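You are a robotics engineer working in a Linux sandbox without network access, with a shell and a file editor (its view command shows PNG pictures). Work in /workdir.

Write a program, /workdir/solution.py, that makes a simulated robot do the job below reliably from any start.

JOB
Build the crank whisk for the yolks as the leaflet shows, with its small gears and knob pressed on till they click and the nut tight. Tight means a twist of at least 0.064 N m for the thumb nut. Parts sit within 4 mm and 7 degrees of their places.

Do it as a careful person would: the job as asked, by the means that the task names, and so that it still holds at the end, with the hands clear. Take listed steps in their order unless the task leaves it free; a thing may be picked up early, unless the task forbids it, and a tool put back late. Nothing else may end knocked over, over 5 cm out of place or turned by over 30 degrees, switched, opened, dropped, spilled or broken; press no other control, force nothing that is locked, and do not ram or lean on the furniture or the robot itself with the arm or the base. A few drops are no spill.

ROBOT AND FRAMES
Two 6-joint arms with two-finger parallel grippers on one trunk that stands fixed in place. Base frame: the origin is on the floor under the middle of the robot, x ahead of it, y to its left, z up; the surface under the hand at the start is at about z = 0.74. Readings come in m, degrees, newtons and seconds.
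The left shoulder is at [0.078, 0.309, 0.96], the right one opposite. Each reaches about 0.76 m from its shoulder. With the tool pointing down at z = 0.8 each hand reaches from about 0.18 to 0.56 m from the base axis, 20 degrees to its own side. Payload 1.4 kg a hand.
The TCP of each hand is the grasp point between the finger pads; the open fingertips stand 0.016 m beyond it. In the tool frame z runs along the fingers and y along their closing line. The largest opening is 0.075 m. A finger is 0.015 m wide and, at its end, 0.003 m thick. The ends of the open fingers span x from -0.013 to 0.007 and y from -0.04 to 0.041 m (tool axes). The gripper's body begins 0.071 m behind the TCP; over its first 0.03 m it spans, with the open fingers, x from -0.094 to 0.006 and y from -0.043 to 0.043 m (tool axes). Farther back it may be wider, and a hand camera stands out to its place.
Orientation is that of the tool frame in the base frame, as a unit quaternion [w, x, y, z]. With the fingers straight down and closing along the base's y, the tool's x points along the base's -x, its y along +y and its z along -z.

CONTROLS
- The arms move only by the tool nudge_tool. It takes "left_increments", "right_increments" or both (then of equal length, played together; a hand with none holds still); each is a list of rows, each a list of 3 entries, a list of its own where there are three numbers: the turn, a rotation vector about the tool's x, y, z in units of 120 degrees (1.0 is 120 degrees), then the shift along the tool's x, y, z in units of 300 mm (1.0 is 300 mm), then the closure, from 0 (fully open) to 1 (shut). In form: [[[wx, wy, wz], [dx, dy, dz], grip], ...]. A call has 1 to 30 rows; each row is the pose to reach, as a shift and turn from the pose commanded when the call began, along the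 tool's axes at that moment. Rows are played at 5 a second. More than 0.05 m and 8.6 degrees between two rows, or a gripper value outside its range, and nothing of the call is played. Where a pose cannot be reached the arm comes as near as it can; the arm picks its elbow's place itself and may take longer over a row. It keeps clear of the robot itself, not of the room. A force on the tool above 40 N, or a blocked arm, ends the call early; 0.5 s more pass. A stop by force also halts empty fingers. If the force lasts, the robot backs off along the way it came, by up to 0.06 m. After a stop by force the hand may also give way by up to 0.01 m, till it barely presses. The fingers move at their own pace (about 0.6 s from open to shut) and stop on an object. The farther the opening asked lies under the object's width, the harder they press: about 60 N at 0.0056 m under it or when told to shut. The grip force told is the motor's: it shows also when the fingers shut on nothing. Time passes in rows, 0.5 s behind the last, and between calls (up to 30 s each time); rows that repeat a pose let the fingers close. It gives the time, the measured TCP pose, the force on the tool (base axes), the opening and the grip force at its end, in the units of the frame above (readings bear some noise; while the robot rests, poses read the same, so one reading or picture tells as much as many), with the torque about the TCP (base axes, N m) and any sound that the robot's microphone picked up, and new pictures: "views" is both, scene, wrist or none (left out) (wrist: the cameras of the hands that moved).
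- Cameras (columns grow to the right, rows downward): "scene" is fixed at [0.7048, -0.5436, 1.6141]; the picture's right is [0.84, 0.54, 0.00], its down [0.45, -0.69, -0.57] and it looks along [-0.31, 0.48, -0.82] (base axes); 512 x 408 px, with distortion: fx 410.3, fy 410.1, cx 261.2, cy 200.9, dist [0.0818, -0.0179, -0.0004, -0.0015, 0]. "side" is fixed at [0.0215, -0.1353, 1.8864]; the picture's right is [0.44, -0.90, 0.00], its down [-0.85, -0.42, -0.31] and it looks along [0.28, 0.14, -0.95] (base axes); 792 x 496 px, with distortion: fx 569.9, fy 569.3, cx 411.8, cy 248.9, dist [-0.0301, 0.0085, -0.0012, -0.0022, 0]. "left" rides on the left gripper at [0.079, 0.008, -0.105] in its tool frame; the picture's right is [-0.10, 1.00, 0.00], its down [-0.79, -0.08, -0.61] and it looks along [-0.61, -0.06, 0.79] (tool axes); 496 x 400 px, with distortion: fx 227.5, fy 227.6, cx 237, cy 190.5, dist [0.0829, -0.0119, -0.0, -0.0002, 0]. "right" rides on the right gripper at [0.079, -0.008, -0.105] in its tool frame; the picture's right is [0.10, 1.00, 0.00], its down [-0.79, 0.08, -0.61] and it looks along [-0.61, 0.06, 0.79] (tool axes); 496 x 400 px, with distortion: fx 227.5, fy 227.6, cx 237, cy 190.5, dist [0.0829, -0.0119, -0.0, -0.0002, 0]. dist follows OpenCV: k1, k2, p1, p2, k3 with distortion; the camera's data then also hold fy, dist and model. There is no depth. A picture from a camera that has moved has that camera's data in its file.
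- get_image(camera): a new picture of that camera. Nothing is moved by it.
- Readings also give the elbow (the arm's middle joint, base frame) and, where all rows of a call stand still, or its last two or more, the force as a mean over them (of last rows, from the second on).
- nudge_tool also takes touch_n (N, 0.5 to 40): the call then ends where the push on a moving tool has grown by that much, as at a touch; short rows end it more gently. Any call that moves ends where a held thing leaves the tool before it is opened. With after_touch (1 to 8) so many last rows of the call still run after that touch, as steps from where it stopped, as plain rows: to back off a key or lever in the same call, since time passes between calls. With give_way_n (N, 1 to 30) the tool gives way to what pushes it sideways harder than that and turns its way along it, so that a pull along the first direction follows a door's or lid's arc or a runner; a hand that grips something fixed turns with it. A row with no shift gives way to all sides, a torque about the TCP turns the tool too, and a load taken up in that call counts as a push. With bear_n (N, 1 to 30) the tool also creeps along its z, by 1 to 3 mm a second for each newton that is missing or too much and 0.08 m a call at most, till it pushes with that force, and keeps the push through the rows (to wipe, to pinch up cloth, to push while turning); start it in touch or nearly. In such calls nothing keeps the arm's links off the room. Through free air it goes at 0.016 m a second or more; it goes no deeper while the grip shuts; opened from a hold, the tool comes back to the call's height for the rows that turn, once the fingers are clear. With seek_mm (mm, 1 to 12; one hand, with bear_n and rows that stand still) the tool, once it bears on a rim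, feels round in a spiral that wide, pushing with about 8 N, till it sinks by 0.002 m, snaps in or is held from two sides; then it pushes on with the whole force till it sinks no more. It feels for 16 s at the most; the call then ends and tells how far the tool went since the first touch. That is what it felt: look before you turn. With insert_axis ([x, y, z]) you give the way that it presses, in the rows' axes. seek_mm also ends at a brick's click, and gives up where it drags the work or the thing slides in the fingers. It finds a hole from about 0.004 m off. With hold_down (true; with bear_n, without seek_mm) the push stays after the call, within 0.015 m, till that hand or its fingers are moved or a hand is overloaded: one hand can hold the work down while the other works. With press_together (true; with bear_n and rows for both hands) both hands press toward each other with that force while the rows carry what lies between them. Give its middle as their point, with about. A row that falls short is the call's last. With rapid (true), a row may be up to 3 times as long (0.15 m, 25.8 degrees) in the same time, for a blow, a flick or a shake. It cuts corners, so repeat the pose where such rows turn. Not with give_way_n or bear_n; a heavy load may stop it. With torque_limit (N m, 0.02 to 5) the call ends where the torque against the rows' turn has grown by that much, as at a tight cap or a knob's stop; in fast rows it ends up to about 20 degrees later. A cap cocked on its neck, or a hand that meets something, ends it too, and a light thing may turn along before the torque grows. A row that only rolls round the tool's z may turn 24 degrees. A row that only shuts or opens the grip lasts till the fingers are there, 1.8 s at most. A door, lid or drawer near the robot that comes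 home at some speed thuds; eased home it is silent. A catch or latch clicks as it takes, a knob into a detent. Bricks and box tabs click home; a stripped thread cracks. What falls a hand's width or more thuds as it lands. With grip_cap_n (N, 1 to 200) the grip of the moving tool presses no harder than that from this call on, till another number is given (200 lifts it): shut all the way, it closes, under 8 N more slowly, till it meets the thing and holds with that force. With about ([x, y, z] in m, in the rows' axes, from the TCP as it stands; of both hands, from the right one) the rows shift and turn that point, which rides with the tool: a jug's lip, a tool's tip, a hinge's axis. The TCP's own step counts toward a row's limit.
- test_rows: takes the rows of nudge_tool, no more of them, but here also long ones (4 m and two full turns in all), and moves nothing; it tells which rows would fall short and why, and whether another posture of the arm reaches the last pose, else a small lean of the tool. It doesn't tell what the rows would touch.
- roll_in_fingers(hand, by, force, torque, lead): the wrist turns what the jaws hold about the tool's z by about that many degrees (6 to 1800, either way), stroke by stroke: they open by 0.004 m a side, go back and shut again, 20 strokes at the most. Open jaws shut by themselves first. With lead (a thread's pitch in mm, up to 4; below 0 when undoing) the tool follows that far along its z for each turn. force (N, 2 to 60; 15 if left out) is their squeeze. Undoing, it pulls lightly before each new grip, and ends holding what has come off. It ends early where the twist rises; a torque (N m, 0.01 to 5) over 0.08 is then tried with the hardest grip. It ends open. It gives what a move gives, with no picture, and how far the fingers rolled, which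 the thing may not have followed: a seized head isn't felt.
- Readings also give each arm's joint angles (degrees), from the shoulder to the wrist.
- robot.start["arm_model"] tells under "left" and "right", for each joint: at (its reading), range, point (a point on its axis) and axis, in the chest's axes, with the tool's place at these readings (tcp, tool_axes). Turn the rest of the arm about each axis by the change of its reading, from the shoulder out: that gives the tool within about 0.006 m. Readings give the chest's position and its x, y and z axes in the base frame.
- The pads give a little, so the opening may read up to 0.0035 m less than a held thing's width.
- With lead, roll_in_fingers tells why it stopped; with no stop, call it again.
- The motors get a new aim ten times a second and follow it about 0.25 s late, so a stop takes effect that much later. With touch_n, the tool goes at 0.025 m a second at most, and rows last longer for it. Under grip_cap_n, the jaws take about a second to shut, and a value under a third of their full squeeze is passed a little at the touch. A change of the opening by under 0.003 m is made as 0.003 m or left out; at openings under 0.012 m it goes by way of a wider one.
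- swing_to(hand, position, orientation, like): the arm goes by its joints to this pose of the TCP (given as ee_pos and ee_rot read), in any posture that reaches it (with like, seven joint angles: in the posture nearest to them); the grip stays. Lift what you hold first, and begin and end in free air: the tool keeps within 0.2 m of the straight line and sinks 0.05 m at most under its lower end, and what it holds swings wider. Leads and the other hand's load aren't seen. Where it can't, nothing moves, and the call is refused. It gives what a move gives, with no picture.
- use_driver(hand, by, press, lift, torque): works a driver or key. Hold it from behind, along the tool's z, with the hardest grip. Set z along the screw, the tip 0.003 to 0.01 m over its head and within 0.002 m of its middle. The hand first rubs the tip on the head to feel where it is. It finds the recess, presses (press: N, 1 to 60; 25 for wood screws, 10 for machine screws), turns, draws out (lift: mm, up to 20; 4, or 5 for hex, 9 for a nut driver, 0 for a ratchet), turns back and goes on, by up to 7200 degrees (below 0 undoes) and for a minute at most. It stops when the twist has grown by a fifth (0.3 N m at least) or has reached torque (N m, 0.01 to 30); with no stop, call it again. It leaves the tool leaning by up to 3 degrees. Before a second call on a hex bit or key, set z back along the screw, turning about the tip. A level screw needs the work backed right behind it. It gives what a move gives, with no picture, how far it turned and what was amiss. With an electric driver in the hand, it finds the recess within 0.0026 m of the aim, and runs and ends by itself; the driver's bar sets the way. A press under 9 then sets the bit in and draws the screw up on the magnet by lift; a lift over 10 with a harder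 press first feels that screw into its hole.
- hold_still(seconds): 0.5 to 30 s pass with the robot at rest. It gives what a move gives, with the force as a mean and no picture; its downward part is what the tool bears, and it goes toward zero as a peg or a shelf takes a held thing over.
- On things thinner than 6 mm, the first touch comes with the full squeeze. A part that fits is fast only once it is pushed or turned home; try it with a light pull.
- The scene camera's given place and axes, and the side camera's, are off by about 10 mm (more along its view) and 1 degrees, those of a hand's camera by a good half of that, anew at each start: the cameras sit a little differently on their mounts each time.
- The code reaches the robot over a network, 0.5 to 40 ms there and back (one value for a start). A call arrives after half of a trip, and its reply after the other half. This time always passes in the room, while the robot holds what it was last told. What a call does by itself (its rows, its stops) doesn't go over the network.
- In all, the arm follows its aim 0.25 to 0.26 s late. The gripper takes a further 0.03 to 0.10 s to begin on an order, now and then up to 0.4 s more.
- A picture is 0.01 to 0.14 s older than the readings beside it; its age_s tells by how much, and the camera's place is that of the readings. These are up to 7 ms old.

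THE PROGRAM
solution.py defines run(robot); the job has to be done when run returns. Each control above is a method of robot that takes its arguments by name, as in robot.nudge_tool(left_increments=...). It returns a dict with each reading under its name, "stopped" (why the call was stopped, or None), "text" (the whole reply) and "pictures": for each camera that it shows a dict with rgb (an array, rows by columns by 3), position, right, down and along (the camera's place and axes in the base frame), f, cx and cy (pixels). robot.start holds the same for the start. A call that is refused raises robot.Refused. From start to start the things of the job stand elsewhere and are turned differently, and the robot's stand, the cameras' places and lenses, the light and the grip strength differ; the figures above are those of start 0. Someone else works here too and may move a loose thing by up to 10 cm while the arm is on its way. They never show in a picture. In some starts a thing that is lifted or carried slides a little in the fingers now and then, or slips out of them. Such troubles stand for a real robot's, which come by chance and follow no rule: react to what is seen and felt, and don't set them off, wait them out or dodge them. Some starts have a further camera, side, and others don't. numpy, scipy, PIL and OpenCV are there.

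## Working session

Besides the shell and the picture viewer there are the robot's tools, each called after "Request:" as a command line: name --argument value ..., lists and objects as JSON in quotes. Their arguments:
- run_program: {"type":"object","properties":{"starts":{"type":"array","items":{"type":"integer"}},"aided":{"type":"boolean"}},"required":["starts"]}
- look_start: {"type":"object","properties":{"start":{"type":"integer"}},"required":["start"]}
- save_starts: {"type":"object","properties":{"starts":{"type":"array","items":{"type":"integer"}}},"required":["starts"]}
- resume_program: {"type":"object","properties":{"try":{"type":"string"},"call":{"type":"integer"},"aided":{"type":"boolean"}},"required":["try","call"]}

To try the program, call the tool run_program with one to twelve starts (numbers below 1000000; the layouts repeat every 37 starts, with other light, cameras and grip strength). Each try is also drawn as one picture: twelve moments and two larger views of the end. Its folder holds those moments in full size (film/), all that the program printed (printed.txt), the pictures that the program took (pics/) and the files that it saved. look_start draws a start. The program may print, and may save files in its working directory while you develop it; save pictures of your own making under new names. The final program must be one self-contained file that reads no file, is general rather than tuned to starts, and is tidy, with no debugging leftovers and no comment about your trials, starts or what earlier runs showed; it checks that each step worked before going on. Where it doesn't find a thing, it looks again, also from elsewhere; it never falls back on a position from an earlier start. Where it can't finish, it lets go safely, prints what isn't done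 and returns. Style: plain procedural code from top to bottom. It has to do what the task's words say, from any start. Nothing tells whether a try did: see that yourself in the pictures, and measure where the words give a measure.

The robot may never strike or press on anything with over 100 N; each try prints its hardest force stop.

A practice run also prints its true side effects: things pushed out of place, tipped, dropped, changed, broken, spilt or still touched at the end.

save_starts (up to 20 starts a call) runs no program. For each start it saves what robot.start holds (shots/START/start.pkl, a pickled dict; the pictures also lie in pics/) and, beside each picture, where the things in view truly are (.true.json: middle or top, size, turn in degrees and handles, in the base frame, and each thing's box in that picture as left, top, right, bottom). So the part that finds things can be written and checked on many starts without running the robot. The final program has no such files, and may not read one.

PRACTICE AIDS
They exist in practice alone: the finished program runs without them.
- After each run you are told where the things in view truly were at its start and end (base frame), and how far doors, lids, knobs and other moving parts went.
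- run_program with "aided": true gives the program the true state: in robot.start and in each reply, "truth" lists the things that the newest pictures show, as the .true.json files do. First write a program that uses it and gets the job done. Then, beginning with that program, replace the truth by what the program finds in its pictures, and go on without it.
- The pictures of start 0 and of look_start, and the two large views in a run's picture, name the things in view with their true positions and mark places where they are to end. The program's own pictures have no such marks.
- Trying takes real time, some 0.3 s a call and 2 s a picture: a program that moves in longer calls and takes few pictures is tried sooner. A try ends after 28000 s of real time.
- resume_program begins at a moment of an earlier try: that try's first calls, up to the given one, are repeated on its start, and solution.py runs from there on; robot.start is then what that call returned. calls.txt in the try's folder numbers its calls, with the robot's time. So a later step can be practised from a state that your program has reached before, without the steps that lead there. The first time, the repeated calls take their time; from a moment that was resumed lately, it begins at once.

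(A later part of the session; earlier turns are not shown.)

```bash
cd /workdir && ls shots/2/pics runs/026_start2/film; python3 -c "
import cv2
a=cv2.imread('shots/2/pics/000_scene.png'); b=cv2.imread('shots/2/pics/000_left.png')
import numpy as np
a=cv2.resize(a[40:190,260:440],None,fx=4,fy=4,interpolation=cv2.INTER_CUBIC); b=cv2.resize(b,(744,600))
cv2.imwrite('tmp/m.png',np.concatenate([a,b],1))"; grep -n "def find_room" -A75 src/f_find.py
```

```text
runs/026_start2/film:
00_0s.png
01_30s.png
02_52s.png
03_77s.png
04_95s.png
05_150s.png
06_181s.png
07_293s.png
08_350s.png
09_435s.png
10_513s.png
11_596s.png

shots/2/pics:
000_left.json
000_left.png
000_left.true.json
000_right.json
000_right.png
000_right.true.json
000_scene.json
000_scene.png
000_scene.true.json
000_side.json
000_side.png
000_side.true.json
130:def find_room(views):
131-    """The table and what furniture is on it."""
132-    WORLD.update(things=[], table=(0.3, -0.35, 0.55))
133-    for hand in SIDE:
134-        colours = [bare_colour(view) for view in views if view["hand"] == hand]
135-        ARMS[hand]["white"] = np.median([colour for colour in colours if colour is not None], 0)
136-    chart = table_map(views, *WHOLE_AREA, 0.01)
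137-    find_table(chart)
138-    find_furniture(chart, views)
139-
140-
141-def level_at(points, inset=0.0):
142-    """The height of the table or of a board under points."""
143-    levels = np.full(points.shape[:-1], TABLE)
144-    for thing in WORLD["things"]:
145-        if thing["kind"] in BOARDS:
146-            flat = place(inverse(thing["pose"]), points)[..., :2]
147-            levels[(np.abs(flat) < SHAPES[thing["kind"]][0]["outline"].max(0) - inset).all(-1)] = TABLE + 0.01
148-    return levels
149-
150-
151-def spot_of(kind, pose):
152-    return place(pose, np.array(KINDS[kind]["spot"]) / 1000)
153-
154-
155-def set_down(kind, R, spot):
156-    """The pose of a part so turned, with its middle over spot, that just touches what is under it."""
157-    pose = frame(R, spot - R @ KINDS[kind]["spot"] / 1000)
158-    points = place(pose, SKINS[kind][::3])
159-    return shifted(pose, UP * (level_at(points, 0.002) - points[:, 2]).max())
160-
161-
162-def spins(kind):
163-    return [yaw_turn(spin) for spin in np.arange(0, KINDS[kind]["repeat"] - 0.1, KINDS[kind]["yaw_step"])]
164-
165-
166-def covers_near(point, but=None):
167-    """The shapes that may hide something at a point."""
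168-    return [(SHAPES[t["kind"]], t["pose"]) for t in WORLD["things"] if t is not but and t["kind"] != "leaflet"
169-            and np.linalg.norm(t["pose"][:2, 3] - point[:2]) < (0.25 if t["kind"] in BOARDS else 0.13)]
170-
171-
172-def polish(kind, pose, views, covers):
173-    """Fit a loose part closely, given that it lies on something. Returns the trust in its pose, and that pose."""
174-    solids = SHAPES[kind]
175-    pose = fit_pose(solids, pose, views, [3, 3, 3, 6, 6, 6], covers)
176-    even = np.ptp(level_at(place(pose, SKINS[kind]))) == 0
177-    tilt = angle_between(pose[:3, 2], UP)
178-    lean = min((rest - tilt for rest in KINDS[kind]["rests"]), key=abs)
179-    lying = abs(lean) < (14 if even else 3)
180-    R = turn(unit(np.cross(UP, pose[:3, 2]) + 1e-9) * np.radians(lean * lying)) @ pose[:3, :3]
181-    spot = spot_of(kind, pose)
182-    rise = spot_of(kind, set_down(kind, R, spot))[2] - spot[2]
183-    sight = unit(views[0]["camera"][:3, 3] - spot)
184-    if even or abs(rise) > 0.002:
185-        pose = set_down(kind, R, spot + sight * rise / max(sight[2], 0.5))
186-    sway = (0.1 if abs(R[2, 2]) > 0.99 else 2) if lying else 4
187-    pose = fit_pose(solids, pose, views, [3, 3, 0.1 if even else 0.7, sway, sway, 6], covers, (3, 2, 1.5))
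188-    return trust(kind, pose, views, covers), pose
189-
190-
191-def locate(kind, views, spot, reach, rests, covers):
192-    """The best pose of a part whose middle is within reach of spot. Returns the trust in it, and that pose."""
193-    solids, best = SHAPES[kind], (-1.0, None)
194-    uneven = np.ptp(level_at(spot + shift_grid(np.ptp(SKINS[kind], axis=0).max() / 2 + reach, 0.005))) > 0
195-    lean = (4 if kind in ("bowl", "lid", "cover") else 11) if uneven else 2
196-    for tilt in rests:
197-        tipped = turn([0, np.radians(tilt), 0])
198-        turns = [yaw_turn(yaw) @ tipped for yaw in range(0, 360, 8 if kind == "beater" else 20)]
199-        poses = [set_down(kind, R, spot) for R in (turns if tilt % 180 else tipped @ spins(kind))]
200-        if uneven:
201-            poses = [shifted(pose, UP * (TABLE - place(pose, SKINS[kind][::3])[:, 2].min())) for pose in poses]
202-        ranked = search_pose(solids, poses, views[:4], shift_grid(reach, 0.0025, (0, 0.005, 0.01) if uneven else (0,)), 1.5)
203-        for _, pose in ranked[:3 + 2 * uneven]:
204-            for _ in range(1 + uneven):
205-                pose = hunt_pose(solids, pose, views, [2, 2, 2 if uneven else 0.5, lean, lean, 4], covers, spot_of(kind, pose))
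```

View /workdir/tmp/m.png

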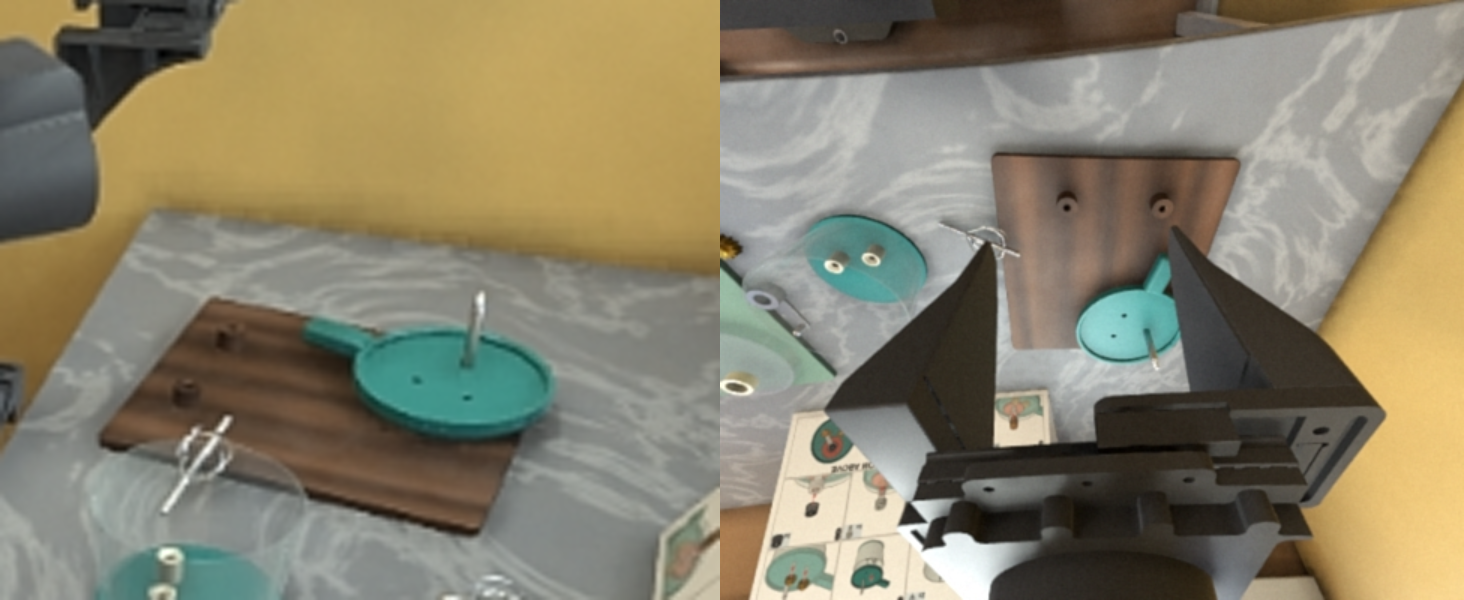

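```bash
cd /workdir && sed -n 1,129p src/f_find.py; sed -n 205,292p src/f_find.py
```

```text
MAP_STEP = 0.002
TABLE_WIDTH = 1.22
WHOLE_AREA = (0.1, -0.75), (0.95, 0.95)


def bare_colour(view):
    """The colour of the greyish ground in a picture, as logarithms, or None if too little of it shows."""
    grid = shift_grid(0.5, 0.01, [TABLE]) + view["camera"][:3, 3] * (1, 1, 0)
    pixels = project(view, grid[on_table(grid)])
    colour = np.log(sample(view["rgb"], pixels[sample(view["clear"], pixels) > 0.99]) + 8.0)
    tint = colour - colour.mean(-1, keepdims=True)
    bare = (np.abs(tint).max(-1) < 0.2) & (np.abs(tint[:, 1]) < 0.06) & (colour.mean(-1) > np.log(60))
    return np.median(colour[bare], 0) if bare.sum() > 150 else None


def table_colour(view):
    """The table's colour in a picture: its camera's usual one, as light as it is there."""
    if "white" not in view:
        usual, seen = ARMS[view["hand"]]["white"], bare_colour(view)
        view["white"] = usual if seen is None else usual + (seen - usual).mean()
    return view["white"]


def shades(view, pixels):
    """Redness, blueness and lightness at pixels, all against the table's."""
    c = np.log(sample(view["rgb"], pixels) + 8.0) - table_colour(view)
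    return np.stack([c[..., 0] - c[..., 1], c[..., 2] - c[..., 1], c.mean(-1)], -1)


def unexplained(view):
    """1 where a picture shows neither the gripper nor a known thing, the boards' tops aside."""
    mask = cv2.erode(view["clear"], np.ones((7, 7)))
    for thing in WORLD["things"]:
        for solid in HULLS[thing["kind"]][thing["kind"] in BOARDS:]:
            points = place(thing["pose"], surface([solid], 0.012))
            points = points[(points - view["camera"][:3, 3]) @ view["camera"][:3, 2] > 0.03]
            if len(points):
                outline = cv2.convexHull(np.clip(project(view, points), -3000, 3000).astype(np.int32))
                cv2.polylines(cv2.fillConvexPoly(mask, outline, 0), [outline], True, 0, 6)
    return mask


def table_map(views, low, high, rise=0.0):
    """Pictures blended at some height over the ground: the cells' places, their shades, and how much the
    pictures differ there in fine detail, as they do where something stands out."""
    xs, ys = (np.arange(a, b, MAP_STEP) for a, b in zip(low, high))
    grid = np.stack(np.broadcast_arrays(xs[:, None], ys[None], 0.0), -1)
    grid[..., 2] = level_at(grid) + rise
    total, weights = np.zeros(grid.shape[:2] + (5,)), np.full(grid.shape[:2], 1e-6)
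    for view in views:
        d = grid - view["camera"][:3, 3]
        length = np.linalg.norm(d, axis=-1)
        near = (length < 0.55) & (d @ view["camera"][:3, 2] > 0.5 * length)
        if near.any():
            pixels = project(view, grid[near])
            weight = (sample(unexplained(view), pixels) > 0.99) * (d[near][:, 2] / length[near] ** 3) ** 2
            grey = np.log(view["rgb"].mean(-1).astype(np.float32) + 20)
            fine = np.clip(sample(cv2.GaussianBlur(grey, (0, 0), 0.7) - cv2.GaussianBlur(grey, (0, 0), 2), pixels) / 0.06, -1, 1)
            total[near] += np.c_[shades(view, pixels), fine, fine ** 2] * weight[:, None]
            weights[near] += weight
    total = (total / weights[..., None]).astype(np.float32)
    return dict(grid=grid, shades=total[..., :3], relief=total[..., 4] - total[..., 3] ** 2, seen=weights > 1)


def likeness(chart, shade, tolerance):
    return np.exp(-(((chart["shades"] - shade) * (1, 1, 0.4)) ** 2).sum(-1) / tolerance ** 2).astype(np.float32) * chart["seen"]


def on_table(points, margin=0.0):
    front, right, left = WORLD["table"]
    x, y = points[..., 0], points[..., 1]
    return (x > front + margin) & (y > right + margin) & (y < left - margin)


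def find_table(chart):
    """The table's front edge and its two sides; the wall stands at the left one."""
    x, y = chart["grid"][:, 0, 0], chart["grid"][0, :, 1]
    grey = (np.abs(chart["shades"][..., :2]).max(-1) < 0.09) & (chart["shades"][..., 2] > -0.4) & chart["seen"]
    front = x[np.argmax(gaussian_filter1d(grey[:, (y > -0.3) & (y < 0.5)].mean(1), 1) > 0.45)]
    band = (x > front + 0.02) & (x < front + 0.35)
    share = (grey[band].sum(0) + 1) / (chart["seen"][band].sum(0) + 4)
    right = y[np.convolve(share, np.ones(round(TABLE_WIDTH / MAP_STEP)), "valid").argmax()]
    WORLD["table"] = front, right, right + TABLE_WIDTH


def best_place(chart, merit, weights, yaws):
    """The place and turn at which a pattern of weights gathers most of a map."""
    axis = np.arange(-115, 116) * MAP_STEP
    offsets = np.stack(np.broadcast_arrays(axis[:, None], axis[None]), -1)
    best = (-np.inf,)
    for yaw in yaws:
        pattern = weights(*np.moveaxis(offsets @ yaw_turn(yaw)[:2, :2], -1, 0)).astype(np.float32)
        gain = cv2.filter2D(merit, -1, pattern / np.abs(pattern).sum(), borderType=cv2.BORDER_CONSTANT)
        best = max(best, (gain.max(), yaw, gain.argmax()))
    return best[0], frame(yaw_turn(best[1]), np.r_[chart["grid"].reshape(-1, 3)[best[2], :2], TABLE])


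def views_of(views, point, count=5, farthest=0.45):
    """The nearest pictures that show a point."""
    around = point + shift_grid(0.015, 0.015)
    ranked = []
    for k, view in enumerate(views):
        d = point - view["camera"][:3, 3]
        share = sample(view["clear"], project(view, around)).mean()
        if share > 0.5 and 0.5 * np.linalg.norm(d) < d @ view["camera"][:3, 2] and np.linalg.norm(d) < farthest:
            ranked.append((np.linalg.norm(d) / share, k))
    return [views[k] for _, k in sorted(ranked)[:count]]


def find_furniture(chart, views):
    """The two boards and the leaflet."""
    table = on_table(chart["grid"])
    for kind, shade in zip(BOARDS, ((-0.2, -0.12, -0.04), (0.24, -0.13, -0.33))):
        half = SHAPES[kind][0]["outline"].max(0)
        share, pose = best_place(chart, likeness(chart, shade, 0.15) * table,
                                 lambda u, v: (np.abs(u) < half[0]) & (np.abs(v) < half[1]), range(0, 180, 2))
        if share > 0.15:
            near = views_of(views, pose[:3, 3], 8)
            fits = [fit_pose(SHAPES[kind], pose @ frame(yaw_turn(yaw)), near, [8, 8, 0.01, 0.01, 0.01, 3], reaches=(8, 5, 3, 2))
                    for yaw in (0, 180)]
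            WORLD["things"].append(dict(kind=kind, pose=max(fits, key=lambda M: support(SHAPES[kind], M, near))))
    share, pose = best_place(chart, likeness(chart, (0.05, -0.14, 0.05), 0.08) * table,
                             lambda u, v: (np.abs(u) < 0.21) * (np.abs(v) < 0.025) * np.sign(v), np.arange(-115, -64, 1.5))
    if share > 0.05:
        WORLD["things"].append(dict(kind="leaflet", pose=pose @ frame(turn([np.radians(72), 0, 0]))))


                pose = hunt_pose(solids, pose, views, [2, 2, 2 if uneven else 0.5, lean, lean, 4], covers, spot_of(kind, pose))
                if KINDS[kind]["repeat"] < 360:
                    pose = search_pose(solids, pose @ frame(spins(kind)), views, shift_grid(0.001, 0.001), 0.0)[0][1]
            best = max(best, polish(kind, pose, views, covers), key=lambda entry: entry[0])
    return best


def patches(chart, kind):
    """Places in a map that look like a kind of part, likeliest first."""
    spec, grid = KINDS[kind], chart["grid"]
    if kind == "cover":
        radii = np.hypot(*np.mgrid[-9:10, -9:10]) * MAP_STEP
        ring, hole = (cv2.filter2D(chart["shades"][..., 2], -1, mask / mask.sum())
                      for mask in ((radii > 0.012) & (radii < 0.017), radii < 0.009))
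        merit = np.clip(np.minimum(ring + 0.1, ring - hole), 0, 1) * 2
    elif spec["shade"]:
        merit = likeness(chart, spec["shade"], 0.13 + 0.19 * np.linalg.norm(spec["shade"][:2]))
    else:
        steps = cv2.morphologyEx(grid[..., 2], cv2.MORPH_GRADIENT, np.ones((4, 4))) > 0
        merit = 3 * chart["relief"] * np.where(steps, 0.25, 1)
    merit = cv2.GaussianBlur(merit * on_table(grid, 0.008), (0, 0), spec["size"] / 1000 / MAP_STEP)
    peaks = (merit == cv2.dilate(merit, np.ones((17, 17)))) & (merit > 0.1)
    return grid[peaks][np.argsort(-merit[peaks])]


def shade_of(kind, pose, views):
    """The middle shade of a part's outer faces in pictures."""
    solids = [solid for solid in SHAPES[kind] if not solid["clear"]]
    points = place(pose, surface(solids, 0.004))
    seen = []
    for view in views:
        pixels = project(view, points)
        seen.append(shades(view, pixels)[sample(view["clear"], pixels) > 0.99])
    return np.median(np.concatenate(seen + [np.zeros((1, 3))]), 0)


def overlap(a, b):
    """The share of one thing's surface that lies at or in another."""
    near = cKDTree(place(b["pose"], SKINS[b["kind"]])).query(place(a["pose"], SKINS[a["kind"]][::3]), distance_upper_bound=0.004)
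    return np.isfinite(near[0]).mean()


def missing_kinds():
    known = [thing["kind"] for thing in WORLD["things"]]
    return [kind for kind, spec in KINDS.items() for _ in range(spec["count"] - known.count(kind))]


def admit(fit, least):
    """Add a find to the known things if it is missing, well borne out, and lies in no other part."""
    parts = [thing for thing in WORLD["things"] if thing["kind"] in KINDS]
    if fit["kind"] not in missing_kinds() or fit["trust"] < least or any(overlap(fit, part) > 0.3 for part in parts):
        return False
    WORLD["things"].append(fit)
    return True


def shown(kind, pose, views, covers=()):
    """How well pictures show a part's edges: about 1 or more where it truly is."""
    return support(SHAPES[kind], pose, views, covers) / KINDS[kind]["support"]


def trust(kind, pose, views, covers):
    """How far the edges and the colour in pictures bear a part out: about 1 or more where it truly is."""
    usual = KINDS[kind]["shade"] or (0, 0, 0)
    off = np.linalg.norm((shade_of(kind, pose, views) - usual) * (1, 1, 0.3 * bool(KINDS[kind]["shade"])))
    return shown(kind, pose, views, covers) / (1 + (off / (0.3 + 0.55 * np.linalg.norm(usual[:2]))) ** 4)


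def find_parts(views, low, high):
    """Look in an area for the parts that are missing, and add what is found to the known things."""
    for kinds in [[kind] for kind in KINDS if KINDS[kind]["shade"]] + [[kind for kind in KINDS if not KINDS[kind]["shade"]]]:
        count, fits = sum(map(missing_kinds().count, kinds)), []
        if not count:
            continue
        chart = table_map(views, low, high, {"cover": 0.033, "beater": 0.0}.get(kinds[0], 0.008))
        for spot in patches(chart, kinds[0])[:2 * count + 3]:
            near = views_of(views, spot)
            for kind in kinds:
                if kind in missing_kinds() and len(near) > 1:
                    reach = 0.01 if KINDS[kind]["size"] < 7 else 0.025 if KINDS[kind]["shade"] else 0.033
                    score, pose = locate(kind, near, spot, reach, KINDS[kind]["rests"], covers_near(spot))
                    doubts = sum(k == kind and np.linalg.norm(at - spot_of(kind, pose)) < 0.02 for k, at in WORLD["doubted"])
                    fits.append(dict(kind=kind, pose=pose, trust=score * 0.8 ** doubts))
                    if admit(fits[-1], 1.0):
                        break
        WORLD.setdefault("fits", {})[kinds[0]] = [(f["kind"][0]+'%.2f'%(f["trust"])) for f in fits]  #dev
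        for fit in sorted(fits, key=lambda entry: -entry["trust"]):
            admit(fit, 0.55)
```

```bash
cd /workdir && W=200 ./L 026_start3 780 | grep -v "  base\|  hold\|change" | tail -42;  W=200 ./L 026_start8 880 | grep "turn \|tighten\|press\|snap\|check" | tail -40
```

```text
[783 436s] hold crank 1.192 [-0.87 -2.21 0.39 0.05 0.26 0.02]
[792 436s] sink 0.0 1.521 [-0.4 0.17]
[796 438s] base lid 0.682 [0.08 0.16 -0.04] [[2.1, 2.6, 0.8], [0.1, -0.0, -0.3]]
[796 438s] hold crank 1.133 [1.19 0.81 -0.55 -0.08 -0.12 0.24]
[796 438s] insert error [0.98 -0.18 0.27 -0.11]
[804 440s] base lid 0.691 [-0.07 -0.98 0.39] [[-0.0, -0.3, -0.4], [-0.2, 0.4, -0.0]]
[804 440s] check crank 1.26 [2.49 0.74 4.06 0.06]
[804 440s] CHECKPOINT before nut
[809 441s] inspect nut [1.22, 1.21] trust 1.223 moved [1.36 -0.48 -0. ] tilt 0.005
[809 446s] plan nut right direct inf cost 27.155 lean 18 take 0.568 own 1.775 stage
[812 446s] hover nut 1.085 [0.85 -0.23 0.48]
[821 446s] gripped nut gap 23.7 52.9 off [0.77 -0.6 0.19]
[826 446s] put nut [0.32 0.25 0.03] gap 23.7
[832 447s] inspect nut [1.18, 1.17] trust 1.175 moved [0.71 -0.04 -0.03] tilt 0.006
[832 452s] plan nut right direct inf cost 29.14 lean 0 take 0.644 own 1.531 stage
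[835 452s] hover nut 1.191 [0.06 0.24 0.03]
[840 452s] gripped nut gap 23.0 53.0 off [-0.05 -0.41 -0.48]
[845 452s] put nut [-0.37 -0.54 0.09] gap 23.0
[851 454s] inspect nut [1.21, 1.21] trust 1.21 moved [-1.29 -0.75 -0.06] tilt 0.004
[851 458s] plan nut right direct inf cost 9.453 lean 48 take 0.625 own 2.253 stage
[854 458s] hover nut 1.004 [0.11 0.08 0.11]
[861 458s] gripped nut gap 23.7 53.0 off [0.64 0.18 -0.6 ]
[866 459s] put nut [1.38 0.19 1.21] gap 23.7
[876 460s] inspect nut [1.21, 1.2] trust 1.207 moved [1.23 0.03 -1.26] tilt 0.002
[876 463s] plan nut left direct 2.81 cost 2.81 lean 0 take 0.699 own 1.142 
[879 463s] hover nut 1.166 [-1.07 0.32 -0.14]
[884 464s] gripped nut gap 25.6 52.6 off [-1.32 -0.38 -1.6 ]
[891 466s] base lid 0.806 [1.13 1.77 -0.65] [[0.8, 1.8, 0.4], [-0.1, -0.2, 0.2]]
[891 467s] hold nut 0.786 [-2.34 0.49 -0.07 0.24 0.39 0.15]
[894 467s] CHECKPOINT over nut
[900 468s] base lid 0.782 [0.58 -0.46 -0.03] [[1.8, -1.1, 0.4], [0.1, -0.0, 0.2]]
[900 469s] hold nut 0.844 [1.9 -2.53 0.51 0.18 0.69 -0.12]
[904 470s] base lid 0.789 [-0.23 -0.46 -0.1 ] [[1.5, -1.2, -0.2], [0.5, 0.0, 0.4]]
[904 470s] hold nut 0.797 [-0.21 0.09 -0.63 -0.01 -0.75 -0. ]
[912 470s] sink 0.0 10.915 [0.44 0.13]
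[918 470s] sink 1.915 10.936 [1.01 -0.17]
[924 470s] sink 1.936 6.818 [-0.03 0.02]
[924 470s] sink 6.818 6.818 [-0.03 0.02]
[928 472s] base lid 0.753 [0.97 0.35 -0.18] [[0.5, -0.1, -0.1], [0.0, 0.0, 0.2]]
[928 472s] hold nut 0.815 [-0.21 1.16 0.28 0.18 0.8 0. ]
[928 472s] insert error [1.27 6.53 0.8 0. ]
[932 472s] turn 0 0 6 0.06 -1.0 None 
[880 336s] tighten 116.207 0.09 [-0.4, 0.0, 20.0] 
[883 336s] turn 2152 114 126 0.01 -5.3 stopped in row 15 (right hand): the torque grew by the amount asked; the commanded pose is now the measured one 
[889 336s] tighten 126.692 0.04 [0.0, 0.5, 19.1] 
[894 336s] tighten 127.192 0.065 [-0.5, 0.2, 19.6] 
[899 336s] tighten 127.692 0.1 [-0.6, -0.5, 19.2] 
[904 336s] tighten 128.192 0.16 [-0.3, 0.7, 20.2] 
[912 337s] check nut 1.057 [0.75 0.13 0.63 0. ]
[970 347s] check knob 1.587 [0.27 0.93 2.13 0. ]
[979 347s] press 8 [-0.49 0.34 -2.09]
[980 347s] press 13 [-2.16 0.82 -4.19]
[981 347s] > nudge heard: snap
[981 347s] press 17 [-1.84 0.8 -5.19]
[987 348s] check knob 1.341 [1.43 -0.03 2.36 0. ]
```

```bash
cd /workdir && W=170 ./L 026_start7 130 | awk 'NR<22'; echo ...;  W=170 ./L 026_start7 425 | head -32; echo ...; W=170 ./L 026_start7 720 | grep "plan\|TROU\|inspect" | head -24
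```

```text
== 026_start7
[130 176s] inspect bowl [1.18, 1.32] trust 1.319 moved [0.57 -1.16 0.33] tilt 0.085
[130 176s] CHECKPOINT before beater
[135 178s] inspect beater [1.13, 1.08] trust 1.134 moved [-0.37 1.12 0.78] tilt 105.159
[135 179s] plan beater right direct 5.045 cost 5.045 lean 78 take 0.776 own 3.584 
[138 180s] hover beater 1.485 [0.32 -1.02 -0.86]
[144 180s] gripped beater gap 4.7 51.6 off [0.33 0.54 -0.6 ]
[150 183s] base bowl 0.085 [1.05 1.91 -3.67] [[0.1, -0.1, -0.1], [0.2, 0.6, 0.4]]
[150 183s] hold beater 1.515 [-1.29 0.62 2.99 -1.55 0.06 0.11]
[150 183s] TROUBLE the whisk is not where it was ['attempt', 'fit_part', 'line_up']
[164 197s] find whisk [76.5 -53.43 0.1 ]
[168 198s] base bowl 1.34 [0.42 -0.24 0.66] [[-0.3, 0.1, 0.2], [-0.7, -0.3, 0.6]]
[174 199s] base bowl 1.393 [-0.75 -0.06 0.36] [[0.0, -0.0, -0.0], [0.0, 0.0, -0.0]]
[174 200s] hold beater 1.594 [0.36 -0.42 -1.01 -0.32 -0.59 -0.12]
[178 200s] CHECKPOINT over beater
[182 201s] base bowl 1.119 [-0.25 -0.06 -0.46] [[-0.1, 0.5, -0.2], [0.3, 0.0, -0.0]]
[182 202s] hold beater 1.4 [-0.21 -0.08 0.38 0.27 -0.16 0. ]
[182 202s] change [0.4 0.46 0.1 0.15 -0.09 0.19]
[192 202s] sink -1.0 0.212 [0.1 0.06]
[196 203s] base bowl 0.97 [-0.08 -0.24 -0.43] [[0.5, -1.1, 0.1], [0.8, 0.5, -0.3]]
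[196 203s] hold beater 1.262 [-0.48 0.68 -0.58 0.93 0.12 0.15]
...
== 026_start7
[427 266s] inspect small gear [1.87, 1.88] trust 1.875 moved [0.15 0.64 -0.05] tilt 0.008
[427 267s] plan small gear right direct 6.607 cost 6.607 lean 48 take 1.211 own 3.683 
[430 267s] hover small gear 1.854 [0.14 -0.56 0.17]
[439 267s] gripped small gear gap 21.2 51.9 off [0.78 0.23 -0.48]
[444 269s] base lid 1.232 [-0.11 0.1 0.01] [[0.5, -0.3, -0.1], [0.4, 0.3, 0.2]]
[444 269s] hold small gear 1.39 [0.78 0.51 -0.97 0.24 -1.21 0.51]
[444 270s] TROUBLE the small gear cannot be brought home as it is held ['attempt', 'fit_part', 'line_up']
[451 270s] put small gear [0.32 0.21 -0.1 ] gap 21.2
[457 272s] inspect small gear [2.24, 2.24] trust 2.243 moved [0.79 -0.18 0.1 ] tilt 0.009
[457 274s] plan small gear right direct 6.931 cost 6.931 lean 48 take 1.535 own 3.683 
[460 274s] hover small gear 1.994 [0.37 -0.16 -0.12]
[466 274s] gripped small gear gap 21.4 51.7 off [-0.38 0.26 -0.81]
[472 276s] base lid 1.229 [1.07 -1.02 -0.34] [[0.4, -0.8, 0.1], [-0.1, 0.7, -0.1]]
[472 276s] hold small gear 1.81 [-0.1 0.89 0.15 0.03 -1.75 0.12]
[472 276s] TROUBLE the small gear cannot be brought home as it is held ['attempt', 'fit_part', 'line_up']
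[479 276s] put small gear [1.33 0.3 0.1 ] gap 21.4
[485 279s] inspect small gear [2.23, 2.23] trust 2.233 moved [0.84 -0.67 -0.08] tilt 0.009
[485 280s] plan small gear right direct 7.103 cost 7.103 lean 30 take 2.373 own 2.383 
[488 280s] hover small gear 2.133 [-0.02 -0.16 0.12]
[494 280s] gripped small gear gap 21.4 51.9 off [0.58 -0.36 -0.39]
[501 282s] base lid 1.209 [-0.37 0.7 -0.05] [[-0.4, -0.0, -0.5], [-0.2, 0.0, -0.3]]
[501 283s] hold small gear 1.314 [-0.12 -0.16 -0.26 0.24 -0.86 -0.58]
[503 283s] CHECKPOINT over small gear
[506 284s] base lid 1.123 [-0.44 0.14 -0.05] [[-0.2, 0.1, -0.7], [0.2, -0.1, -0.4]]
[506 284s] hold small gear 1.045 [0.18 -0.21 -0.41 -0.09 0.3 1.06]
[506 284s] change [0.23 -0.5 0.28 0.37 0.57 -0.83]
[513 284s] sink 2.0 2.461 [0.54 0.6 ]
[517 285s] base lid 1.162 [-0. 0.27 0.52] [[0.3, -0.1, -0.2], [0.2, -0.1, -0.2]]
[517 286s] hold small gear 1.281 [0.32 0.18 0.42 -0.12 0.07 -0.28]
[517 286s] insert error [0.86 0.97 0.41 0. ]
[518 286s] press 8 [-1.38 -1.48 -2.06]
...
[732 343s] inspect nut [1.24, 1.24] trust 1.239 moved [0.2 0.3 0.03] tilt 0.007
[732 346s] plan nut right direct inf cost 27.11 lean 0 take 0.719 own 1.531 stage
[753 348s] inspect nut [1.32, 1.32] trust 1.321 moved [0.36 0.12 0.49] tilt 0.013
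[753 352s] plan nut right direct inf cost 29.032 lean 0 take 0.526 own 1.531 stage
[773 354s] inspect nut [1.23, 1.23] trust 1.234 moved [0.74 -0.69 0.54] tilt 0.006
[773 359s] plan nut right direct inf cost 31.03 lean 0 take 0.521 own 1.531 stage
[793 360s] inspect nut [1.25, 1.25] trust 1.251 moved [-0.08 0.06 0.25] tilt 0.005
[793 365s] plan nut right direct inf cost 33.024 lean 0 take 0.522 own 1.531 stage
[817 367s] inspect nut [1.2, 1.2] trust 1.203 moved [0.06 -0.4 0.85] tilt 0.008
[817 372s] plan nut right direct inf cost 35.018 lean 0 take 0.507 own 1.531 stage
[837 375s] inspect nut [1.21, 1.21] trust 1.21 moved [-0.19 -0.13 0.77] tilt 0.009
[837 380s] plan nut right direct inf cost 37.018 lean 0 take 0.508 own 1.531 stage
[853 380s] TROUBLE the nut cannot be taken the right way round ['attempt', 'fit_part', 'fetch']
[859 382s] inspect nut [1.28, 1.28] trust 1.281 moved [-0.04 -0.04 0.53] tilt 0.007
[859 386s] plan nut right direct inf cost 39.179 lean 6 take 0.94 own 1.204 stage
[879 388s] inspect nut [1.24, 1.24] trust 1.24 moved [0.3 0.02 0.33] tilt 0.012
[879 392s] plan nut right direct inf cost 41.13 lean 0 take 0.904 own 1.142 stage
[899 394s] inspect nut [1.26, 1.25] trust 1.26 moved [0.52 0.48 0.38] tilt 0.004
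[899 398s] plan nut right direct inf cost 43.093 lean 0 take 0.849 own 1.142 stage
[922 400s] inspect nut [1.25, 1.25] trust 1.255 moved [0.65 -0.26 0.25] tilt 0.014
[922 404s] plan nut right direct inf cost 45.099 lean 6 take 0.555 own 1.696 stage
[941 406s] inspect nut [1.25, 1.24] trust 1.249 moved [0.59 -0.22 0.18] tilt 0.005
[941 411s] plan nut right direct inf cost 47.091 lean 0 take 0.845 own 1.142 stage
[961 412s] inspect nut [1.22, 1.22] trust 1.221 moved [-0.01 0.3 0.61] tilt 0.006
```

```bash
cd /workdir && grep -H "find whisk\|no longer\|seek " runs/02[0-6]_start*/log.txt | cut -c1-150 | awk -F: '{c[$1]++; if (c[$1]<4) print}'; W=170 ./L 026_start9 104 | grep -v "change\|sink\|CHECK" | head -100
```

```text
runs/025_start3/log.txt:[151 115s] seek 0.17 []
runs/025_start3/log.txt:[186 123s] seek 0.17 []
runs/025_start3/log.txt:[1670 227s] seek 0.17 ['knob']
runs/025_start4/log.txt:[142 93s] seek 2 []
runs/025_start4/log.txt:[525 162s] seek 0.17 []
runs/025_start5/log.txt:[321 162s] find whisk [-0.42  4.16  0.06]
runs/025_start6/log.txt:[206 134s] seek 0.17 []
runs/025_start6/log.txt:[314 156s] seek 0.17 []
runs/025_start6/log.txt:[363 165s] seek 0.17 []
runs/025_start7/log.txt:[151 112s] seek 0.17 []
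runs/025_start7/log.txt:[402 149s] TROUBLE the small gear is no longer where it was ['attempt', 'fit_part', 'fetch', 'pick']
runs/025_start7/log.txt:[415 151s] seek 0.17 []
runs/026_start3/log.txt:[226 208s] seek 0.17 []
runs/026_start3/log.txt:[254 222s] seek 0.17 []
runs/026_start3/log.txt:[266 243s] seek 0.17 []
runs/026_start6/log.txt:[790 368s] seek 0.17 []
runs/026_start7/log.txt:[164 197s] find whisk [ 76.5  -53.43   0.1 ]
runs/026_start9/log.txt:[184 198s] find whisk [ 0.79  0.45 -0.05]
runs/026_start9/log.txt:[284 228s] seek 0.17 []
runs/026_start9/log.txt:[581 332s] seek 0.17 []
== 026_start9
[106 159s] inspect bowl [1.18, 1.18] trust 1.182 moved [-0.06 -0.76 0.03] tilt 0.062
[106 166s] place 0.25 0.25 [0.33 0.1 ] 180.0
[111 166s] hover bowl 1.233 [-0.51 0.63 -0.43]
[119 166s] gripped bowl gap 5.5 49.6 off [1.29 0.3 -0.23]
[124 167s] put bowl [1.01 0.43 0.07] gap 5.5
[130 170s] inspect bowl [0.55, 1.18] trust 1.178 moved [4.77 -1.8 0.17] tilt 0.181
[134 173s] inspect beater [1.02, 0.94] trust 1.017 moved [-1.46 -1.06 1.01] tilt 106.293
[134 175s] plan beater left direct inf cost 9.382 lean 108 take 0.594 own 4.787 stage
[137 176s] hover beater 1.076 [0.37 2.75 -0.49]
[143 176s] gripped beater gap 4.6 50.5 off [0.5 -0.23 0.51]
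[148 176s] put beater [0.05 -0.38 -1.51] gap 4.6
[154 179s] inspect beater [0.91, 0.92] trust 0.921 moved [-1.57 -1.86 0.38] tilt 106.125
[154 182s] plan beater left direct 7.342 cost 7.342 lean 72 take 2.845 own 3.262 
[157 183s] hover beater 1.242 [2. -1.21 -1.08]
[162 183s] gripped beater gap 4.6 50.0 off [0.09 0.03 0.32]
[169 184s] base bowl 0.326 [0.34 -0.57 -0.2 ] [[0.3, 0.2, -0.4], [-0.0, -0.1, 0.5]]
[169 184s] hold beater 1.451 [-0.62 -0.62 2.64 0.94 -1.42 -0.01]
[169 185s] TROUBLE the whisk is not where it was ['attempt', 'fit_part', 'line_up']
[184 198s] find whisk [0.79 0.45 -0.05]
[188 200s] base bowl 1.368 [0.16 -1.1 -0.33] [[0.0, 0.1, 1.5], [-0.5, 0.9, 0.4]]
[195 202s] base bowl 1.316 [-0.34 1.3 0.8 ] [[-2.1, -0.7, -0.4], [-0.2, 0.3, 0.2]]
[195 202s] hold beater 1.586 [0.37 2.22 -0.24 -0.15 0.24 0.06]
[202 203s] base bowl 1.12 [0.02 0.47 -0.17] [[0.4, 0.7, 0.2], [-0.1, -0.4, 0.0]]
[202 203s] hold beater 1.329 [0.22 -2.54 0.38 0.01 0.75 0.04]
[208 205s] base bowl 1.179 [-0.46 -0.39 0.14] [[0.5, 1.1, 0.0], [0.1, -0.2, 0.0]]
[208 205s] hold beater 1.353 [-0.1 0.05 -0.36 0.07 0.81 0.33]
[222 206s] base bowl 1.007 [0.2 -0.22 -0.74] [[0.8, 0.9, 0.1], [-0.2, -0.0, 0.2]]
[222 206s] hold beater 1.234 [-0.52 0.55 0.25 -0.99 -1.84 0.25]
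[222 206s] insert error [1.32 -0.03 1.96 0. ]
[230 208s] base bowl 1.066 [0.52 -0.49 0.63] [[0.4, 0.1, 0.2], [-0.2, -0.6, 0.5]]
[230 208s] check beater 1.175 [1.29 -1.65 2.34 0. ]
[235 211s] inspect beater [1.09, 1.17] trust 1.171 moved [-0.39 2.56 0.15] tilt 107.001
[235 214s] plan beater left direct inf cost 9.394 lean -84 take 0.917 own 3.174 stage
[240 214s] hover beater 1.401 [0.85 -0.57 -1.68]
[247 214s] gripped beater gap 4.6 49.9 off [-0.1 0.3 -1.06]
[253 214s] put beater [-0.36 0.22 -1.32] gap 4.6
[259 217s] inspect beater [0.85, 1.12] trust 1.121 moved [-5.14 1.1 0.87] tilt 105.138
[259 221s] plan beater left direct 7.179 cost 7.179 lean 78 take 1.459 own 3.584 
[262 221s] hover beater 1.082 [0.73 -0.61 -0.03]
[270 221s] gripped beater gap 4.4 49.7 off [0.9 0.08 -0.13]
[272 222s] > nudge heard: thud | stopped in row 1 (left hand): the held thing left the tool; the commanded pose is now the measured one
[272 222s] TROUBLE the left arm was stopped on its way: stopped in row 1 (left hand): the held thing left the tool; the commanded pose is now the measured one ['attempt',
[284 228s] seek 0.17 []
[288 230s] inspect beater [0.94, 0.98] trust 0.977 moved [-1.74 0.11 -0.23] tilt 105.656
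[288 233s] plan beater left direct inf cost 9.805 lean 108 take 0.605 own 4.787 stage
[291 233s] hover beater 0.9 [0.35 -1.12 -0.08]
[297 233s] gripped beater gap 4.4 50.0 off [0.21 -0.49 -0.49]
[302 234s] put beater [1.29 -0.11 0.6 ] gap 4.6
[308 237s] inspect beater [0.51, 1.01] trust 1.011 moved [-0.44 3.49 -2.15] tilt 107.122
[308 240s] plan beater left direct 9.237 cost 9.237 lean 78 take 3.517 own 3.584 
[311 240s] hover beater 1.532 [3.36 2.32 -1.6 ]
[320 240s] gripped beater gap 4.6 50.1 off [0.19 1.29 1.47]
[326 242s] base bowl 1.043 [0.1 0.61 0.56] [[-0.7, -1.6, -0.9], [-0.1, -0.1, 0.2]]
[326 242s] hold beater 1.539 [1.12 1.59 2.39 -1.31 -1.38 -0.2 ]
[326 242s] TROUBLE the beater cannot be brought home as it is held ['attempt', 'fit_part', 'line_up']
[333 244s] put beater [0.33 0.53 -0.93] gap 4.6
[339 247s] inspect beater [1.06, 1.0] trust 1.058 moved [0.3 2.36 0.1 ] tilt 105.966
[339 249s] plan beater left direct 7.782 cost 7.782 lean 78 take 2.097 own 3.584 
[342 249s] hover beater 1.192 [-1.75 -0.29 -0.97]
[350 249s] gripped beater gap 4.6 49.7 off [0.59 -0.26 -0.57]
[358 252s] base bowl 1.02 [-0.28 -1.37 -1.51] [[-0.8, -0.5, -0.8], [-0.1, 0.3, -0.3]]
[358 252s] hold beater 1.357 [-1.28 0.24 3.62 0.46 -1.38 0.12]
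[358 252s] TROUBLE the beater cannot be brought home as it is held ['attempt', 'fit_part', 'line_up']
[366 253s] put beater [-0.09 0.38 -2.24] gap 4.6
[372 255s] inspect beater [1.2, 1.22] trust 1.217 moved [-0.93 0.67 1.27] tilt 106.33
[372 259s] plan beater left direct inf cost 10.891 lean -72 take 1.627 own 2.961 stage
[375 260s] hover beater 1.334 [1.79 -0.12 -0.16]
[381 260s] gripped beater gap 4.6 50.1 off [-0.52 -0.24 -0.88]
[387 260s] put beater [-0.66 1. -0.25] gap 4.6
[393 263s] inspect beater [1.23, 1.19] trust 1.233 moved [1.58 -1.82 -0.89] tilt 106.54
[393 265s] plan beater left direct 8.766 cost 8.766 lean 78 take 2.981 own 3.584 
[396 265s] hover beater 1.609 [-0.08 0.66 -0.27]
[405 265s] gripped beater gap 4.6 49.8 off [0.4 0.88 0.45]
[411 267s] base bowl 1.096 [0.76 0.72 1.05] [[0.1, 0.6, -0.0], [-0.4, 0.1, 0.7]]
[411 268s] hold beater 1.413 [0.01 -0.66 4.9 2.51 -2.38 0.62]
[411 268s] TROUBLE the beater cannot be brought home as it is held ['attempt', 'fit_part', 'line_up']
[418 269s] put beater [-0.29 0.18 -0.22] gap 4.6
[425 271s] inspect beater [0.43, 0.99] trust 0.986 moved [12.65 9.7 0.84] tilt 103.95
[425 275s] plan beater left direct inf cost 13.09 lean -66 take 0.788 own 2.967 stage
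[428 275s] hover beater 1.133 [-0.04 -0.04 -1.24]
[433 275s] gripped beater gap 4.6 50.0 off [1.21 0.14 0.25]
[441 276s] held up at -0.001 [0.56 2.33 1.55]
[441 276s] put beater [0.56 2.33 1.55] gap 4.4
[449 279s] inspect beater [0.92, 1.04] trust 1.04 moved [2.96 3.44 -1.4 ] tilt 105.035
[449 281s] plan beater left direct 7.158 cost 7.158 lean 78 take 2.721 own 3.561 
[453 281s] hover beater 1.526 [1.8 0.62 -1.12]
[460 281s] gripped beater gap 4.4 49.9 off [-0.14 -0.14 0.06]
[467 283s] base bowl 1.033 [-0.02 0.02 0.28] [[-1.8, 0.9, -0.5], [-1.5, 0.5, 1.6]]
[467 284s] hold beater 1.398 [-0.08 1.01 2.9 0.16 -0.19 -0.6 ]
[475 285s] base bowl 0.928 [-0.16 0.44 0.08] [[0.4, 0.4, 0.1], [-0.4, -0.3, 0.6]]
[475 285s] hold beater 1.381 [0.87 -1.72 0.24 2.51 -0.5 0.39]
[478 287s] base bowl 1.016 [-0.09 -0.22 -0.32] [[-0.2, 2.2, 0.0], [-0.9, -0.2, 1.5]]
[478 287s] hold beater 1.33 [-0.52 -0.02 1.11 0.15 0.22 0.1 ]
[484 289s] base bowl 0.995 [-0.04 0.19 0.14] [[-0.5, 1.8, -0.0], [-0.5, -0.2, 0.9]]
[484 289s] hold beater 1.429 [0.12 0.74 -2.5 -0.98 0.26 -0. ]
[498 291s] base bowl 0.887 [-0.31 0.01 0.31] [[-0.2, 0.8, 0.5], [-0.5, 0.1, 0.9]]
[498 291s] hold beater 1.196 [-0.37 -0.23 1.7 0.35 -0.93 0.09]
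[498 291s] insert error [2.39 -0.49 0.94 0. ]
[506 293s] base bowl 0.813 [-0.11 -0.03 -0.55] [[-0.8, -0.1, 0.7], [0.7, -0.3, -0.4]]
```

```bash
cd /workdir && W=170 ./L 026_start3 196 | grep -v "change\|sink\|CHECK\|  base\| base " | head -24; echo; W=170 ./L 026_start6 765 | head -16; W=170 ./L 026_start9 560 | head -22; for s in 3 6 7 8 9; do echo $s $(grep -h "insert\|check" runs/026_start$s/log.txt | sed -E 's/\[[0-9]+ [0-9]+s\]//; s/ +/ /g' | grep check | awk '{$1=""; print}' | tr -d '\n'); done
```

```text
== 026_start3
[201 190s] check beater 1.171 [1.65 -1.75 1.74 0. ]
[205 192s] inspect beater [0.6, 0.89] trust 0.887 moved [-1.92 -14.58 -1.87] tilt 102.343
[205 193s] plan beater right direct 5.186 cost 5.186 lean 72 take 1.411 own 3.262 
[208 193s] hover beater 0.821 [1.79 2.16 -0.4 ]
[213 194s] gripped beater gap 0.0 38.3 off [0.33 -1.37 3.03]
[213 194s] TROUBLE the beater is not in the fingers ['attempt', 'fit_part', 'fetch', 'pick']
[226 208s] seek 0.17 []
[230 210s] inspect beater [0.8, 0.72] trust 0.797 moved [0.32 -0.52 0.45] tilt 110.03
[230 212s] plan beater right direct 6.482 cost 6.482 lean 78 take 1.832 own 3.584 
[233 212s] hover beater 0.787 [-0.36 6.61 -2.73]
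[242 212s] gripped beater gap 0.0 39.6 off [1.49 -1.15 4.35]
[242 212s] TROUBLE the beater is not in the fingers ['attempt', 'fit_part', 'fetch', 'pick']
[254 222s] seek 0.17 []
[258 225s] inspect beater [0.36, 0.66] trust 0.657 moved [-8.27 10.88 -4.24] tilt 105.478
[266 243s] seek 0.17 []
[270 245s] inspect beater [0.32, 0.62] trust 0.615 moved [6.02 -7.65 -0.33] tilt 81.34
[283 270s] seek 0.17 []
[288 272s] inspect beater [-0.06, 0.44] trust 0.436 moved [10.14 24.87 -6.22] tilt 108.184
[301 280s] seek 0.17 ['beater']
[342 294s] seek 2 []
[348 296s] inspect beater [0.98, 1.12] trust 1.122 moved [-0.62 0.02 0.29] tilt 106.697
[348 299s] plan beater left direct inf cost 7.203 lean -66 take 2.001 own 2.673 stage
[354 299s] hover beater 1.383 [0.19 -0.8 0.1 ]

== 026_start6
[766 362s] sink -1.057 -0.017 [1.09 -0.88]
[770 363s] base lid 0.776 [-0.03 0.25 -0.17] [[0.4, 0.3, 0.5], [0.2, -0.8, 0.2]]
[770 364s] hold crank 1.292 [0.27 -0.45 0.42 0.18 -0.35 0.34]
[770 364s] insert error [0.23 -0.43 0.58 -0.45]
[777 365s] base lid 0.805 [-0.53 -0.43 0.29] [[-0.0, -0.1, 0.4], [0.1, -0.3, 0.0]]
[777 366s] check crank 1.465 [0.57 -0.8 0.8 -0.62]
[777 366s] CHECKPOINT before nut
[782 367s] inspect nut [0.58, 0.57] trust 0.578 moved [0.06 0.1 -0.02] tilt 0.01
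[790 368s] seek 0.17 []
[794 369s] inspect nut [1.34, 1.34] trust 1.337 moved [0.2 -0.1 0.01] tilt 0.006
[794 373s] plan nut right direct inf cost 6.916 lean 18 take 0.53 own 1.775 stage
[797 373s] hover nut 1.241 [0.05 0.38 -0.21]
[805 373s] gripped nut gap 23.5 59.0 off [0.16 -0.06 -0.65]
[811 373s] put nut [0.38 0.34 -0.21] gap 23.5
[817 374s] inspect nut [1.21, 1.21] trust 1.211 moved [0.08 0.02 0.17] tilt 0.015
== 026_start9
[564 326s] base bowl 1.37 [-0.36 0.01 0.47] [[-0.2, 0.0, -0.2], [0.0, 0.0, 0.6]]
[564 326s] check lid 1.247 [0.98 -0.49 0.16 8. ]
[571 328s] base bowl 1.121 [-0.02 0.93 7.15] [[0.2, -0.3, -0.0], [-0.3, 0.6, 1.1]]
[571 328s] check lid 1.25 [1.03 -0.3 0.11 0.68]
[571 328s] CHECKPOINT before small gear
[575 330s] inspect small gear [0.37, 0.38] trust 0.379 moved [0.54 0.91 -0.01] tilt 0.004
[581 332s] seek 0.17 []
[582 332s] > nudge right hand out of reach, approached as far as the arm can: row 6 (row 6: the arm would meet the robot's body; short by 0.004 m and 1.0 degrees)
[582 332s] REACH right [26. 6. 56. -53. -16. -72.] 0.004 0.229 [26. 6. 56. -53. -15. -74.]
[585 334s] inspect small gear [0.99, 1.01] trust 1.01 moved [-0.06 -0.1 -0.01] tilt 0.005
[585 336s] plan small gear right direct 4.466 cost 4.466 lean -6 take 1.024 own 1.869 
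[588 336s] hover small gear 1.681 [0.17 0.06 -0.04]
[598 336s] gripped small gear gap 21.6 50.3 off [-0.27 -0.06 -0.33]
[599 336s] > nudge stopped in row 5 (right hand): the held thing left the tool; the commanded pose is now the measured one
[599 336s] TROUBLE the small gear is not in the fingers ['attempt', 'fit_part', 'fetch', 'pick']
[608 338s] seek 0.17 []
[612 340s] inspect small gear [0.4, 0.4] trust 0.402 moved [0.34 -0.83 0. ] tilt 0.002
[618 342s] seek 0.17 []
[624 343s] inspect small gear [2.06, 2.06] trust 2.056 moved [-0.56 -0.16 -0.01] tilt 0.025
[624 345s] plan small gear left direct 4.732 cost 4.732 lean -30 take 1.718 own 1.943 
[630 345s] hover small gear 1.564 [1.27 0.05 -0.06]
3 beater 1.171 [ 1.65 -1.75 1.74 0. ] beater 1.089 [ 1.06 -0.63 2.88 0. ] lid 1.148 [ 2.69 2.13 0.59 -4.64] small gear 2.333 [1.24 0.54 0.68 0. ] small gear 2.341 [0.99 1.04 1.48 0. ] drive gear 1.68 [ 0.58 -0.25 1.06 0. ] cover 1.424 [0.64 0.47 0.17 1.33] crank 1.26 [2.49 0.74 4.06 0.06]
6 beater 1.26 [ 1.53 -1.04 1.75 0. ] beater 1.261 [ 1.92 -2.26 2.29 0. ] lid 1.259 [ 1.84 -0.15 0.22 1.45] small gear 2.262 [ 0.79 -0.07 0.67 0. ] small gear 2.057 [0.71 1.61 0.5 0. ] small gear 2.229 [0.71 0.63 0.5 0. ] drive gear 1.62 [ 0.55 -0.28 0.94 0. ] cover 1.503 [ 0.67 0.26 0.69 -1.12] crank 1.465 [ 0.57 -0.8 0.8 -0.62]
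7 beater 1.016 [ 1.51 -2.36 1.62 0. ] beater 1.261 [ 0.74 -1.88 2.18 0. ] lid 1.219 [ 0.2 -1.33 0.3 -4.91] small gear 2.11 [0.34 0.78 1.29 0. ] small gear 1.569 [1.35 0.57 0.78 0. ] small gear 2.208 [0.7 0.95 0.64 0. ] drive gear 1.422 [0.53 0.02 0.72 0. ] cover 1.508 [ 1.31 -0.54 0.46 -0.08] crank 1.332 [1.32 1. 4.27 0.24]
8 beater 1.122 [ 1.36 -1.21 3.45 0. ] beater 1.092 [ 2.54 -1.74 1.42 0. ] lid 1.199 [ 0.97 -1.35 0.42 3.06] small gear 1.823 [1.34 0.45 0.99 0. ] small gear 2.281 [0.96 0.83 1.16 0. ] drive gear 1.515 [ 0.11 -0.61 0.85 0. ] cover 1.69 [ 1.28 -0.87 0.3 -0.79] crank 1.198 [ 0.73 0.48 2.41 -0.11] nut 1.057 [0.75 0.13 0.63 0. ] knob 1.587 [0.27 0.93 2.13 0. ] knob 1.341 [ 1.43 -0.03 2.36 0. ]
9 beater 1.175 [ 1.29 -1.65 2.34 0. ] beater 1.189 [0.61 0.21 0.33 0. ] lid 1.183 [ 1.09 -0.07 0.31 8.19] lid 1.247 [ 0.98 -0.49 0.16 8. ] lid 1.25 [ 1.03 -0.3 0.11 0.68] small gear 2.22 [0.13 0.08 0.4 0. ] small gear 1.707 [0.72 0.11 1.92 0. ] drive gear 1.591 [ 0.87 -0.63 1.29 0. ] cover 1.575 [ 1.88 0.17 0.1 -0.13] crank 1.474 [ 0.27 -0.02 3.15 -0.08] nut 1.149 [0.81 0.17 0.53 0. ] knob 1.613 [ 1.95 -0.11 2.55 0. ] knob 1.653 [ 1.56 -0.72 2.74 0. ]
```

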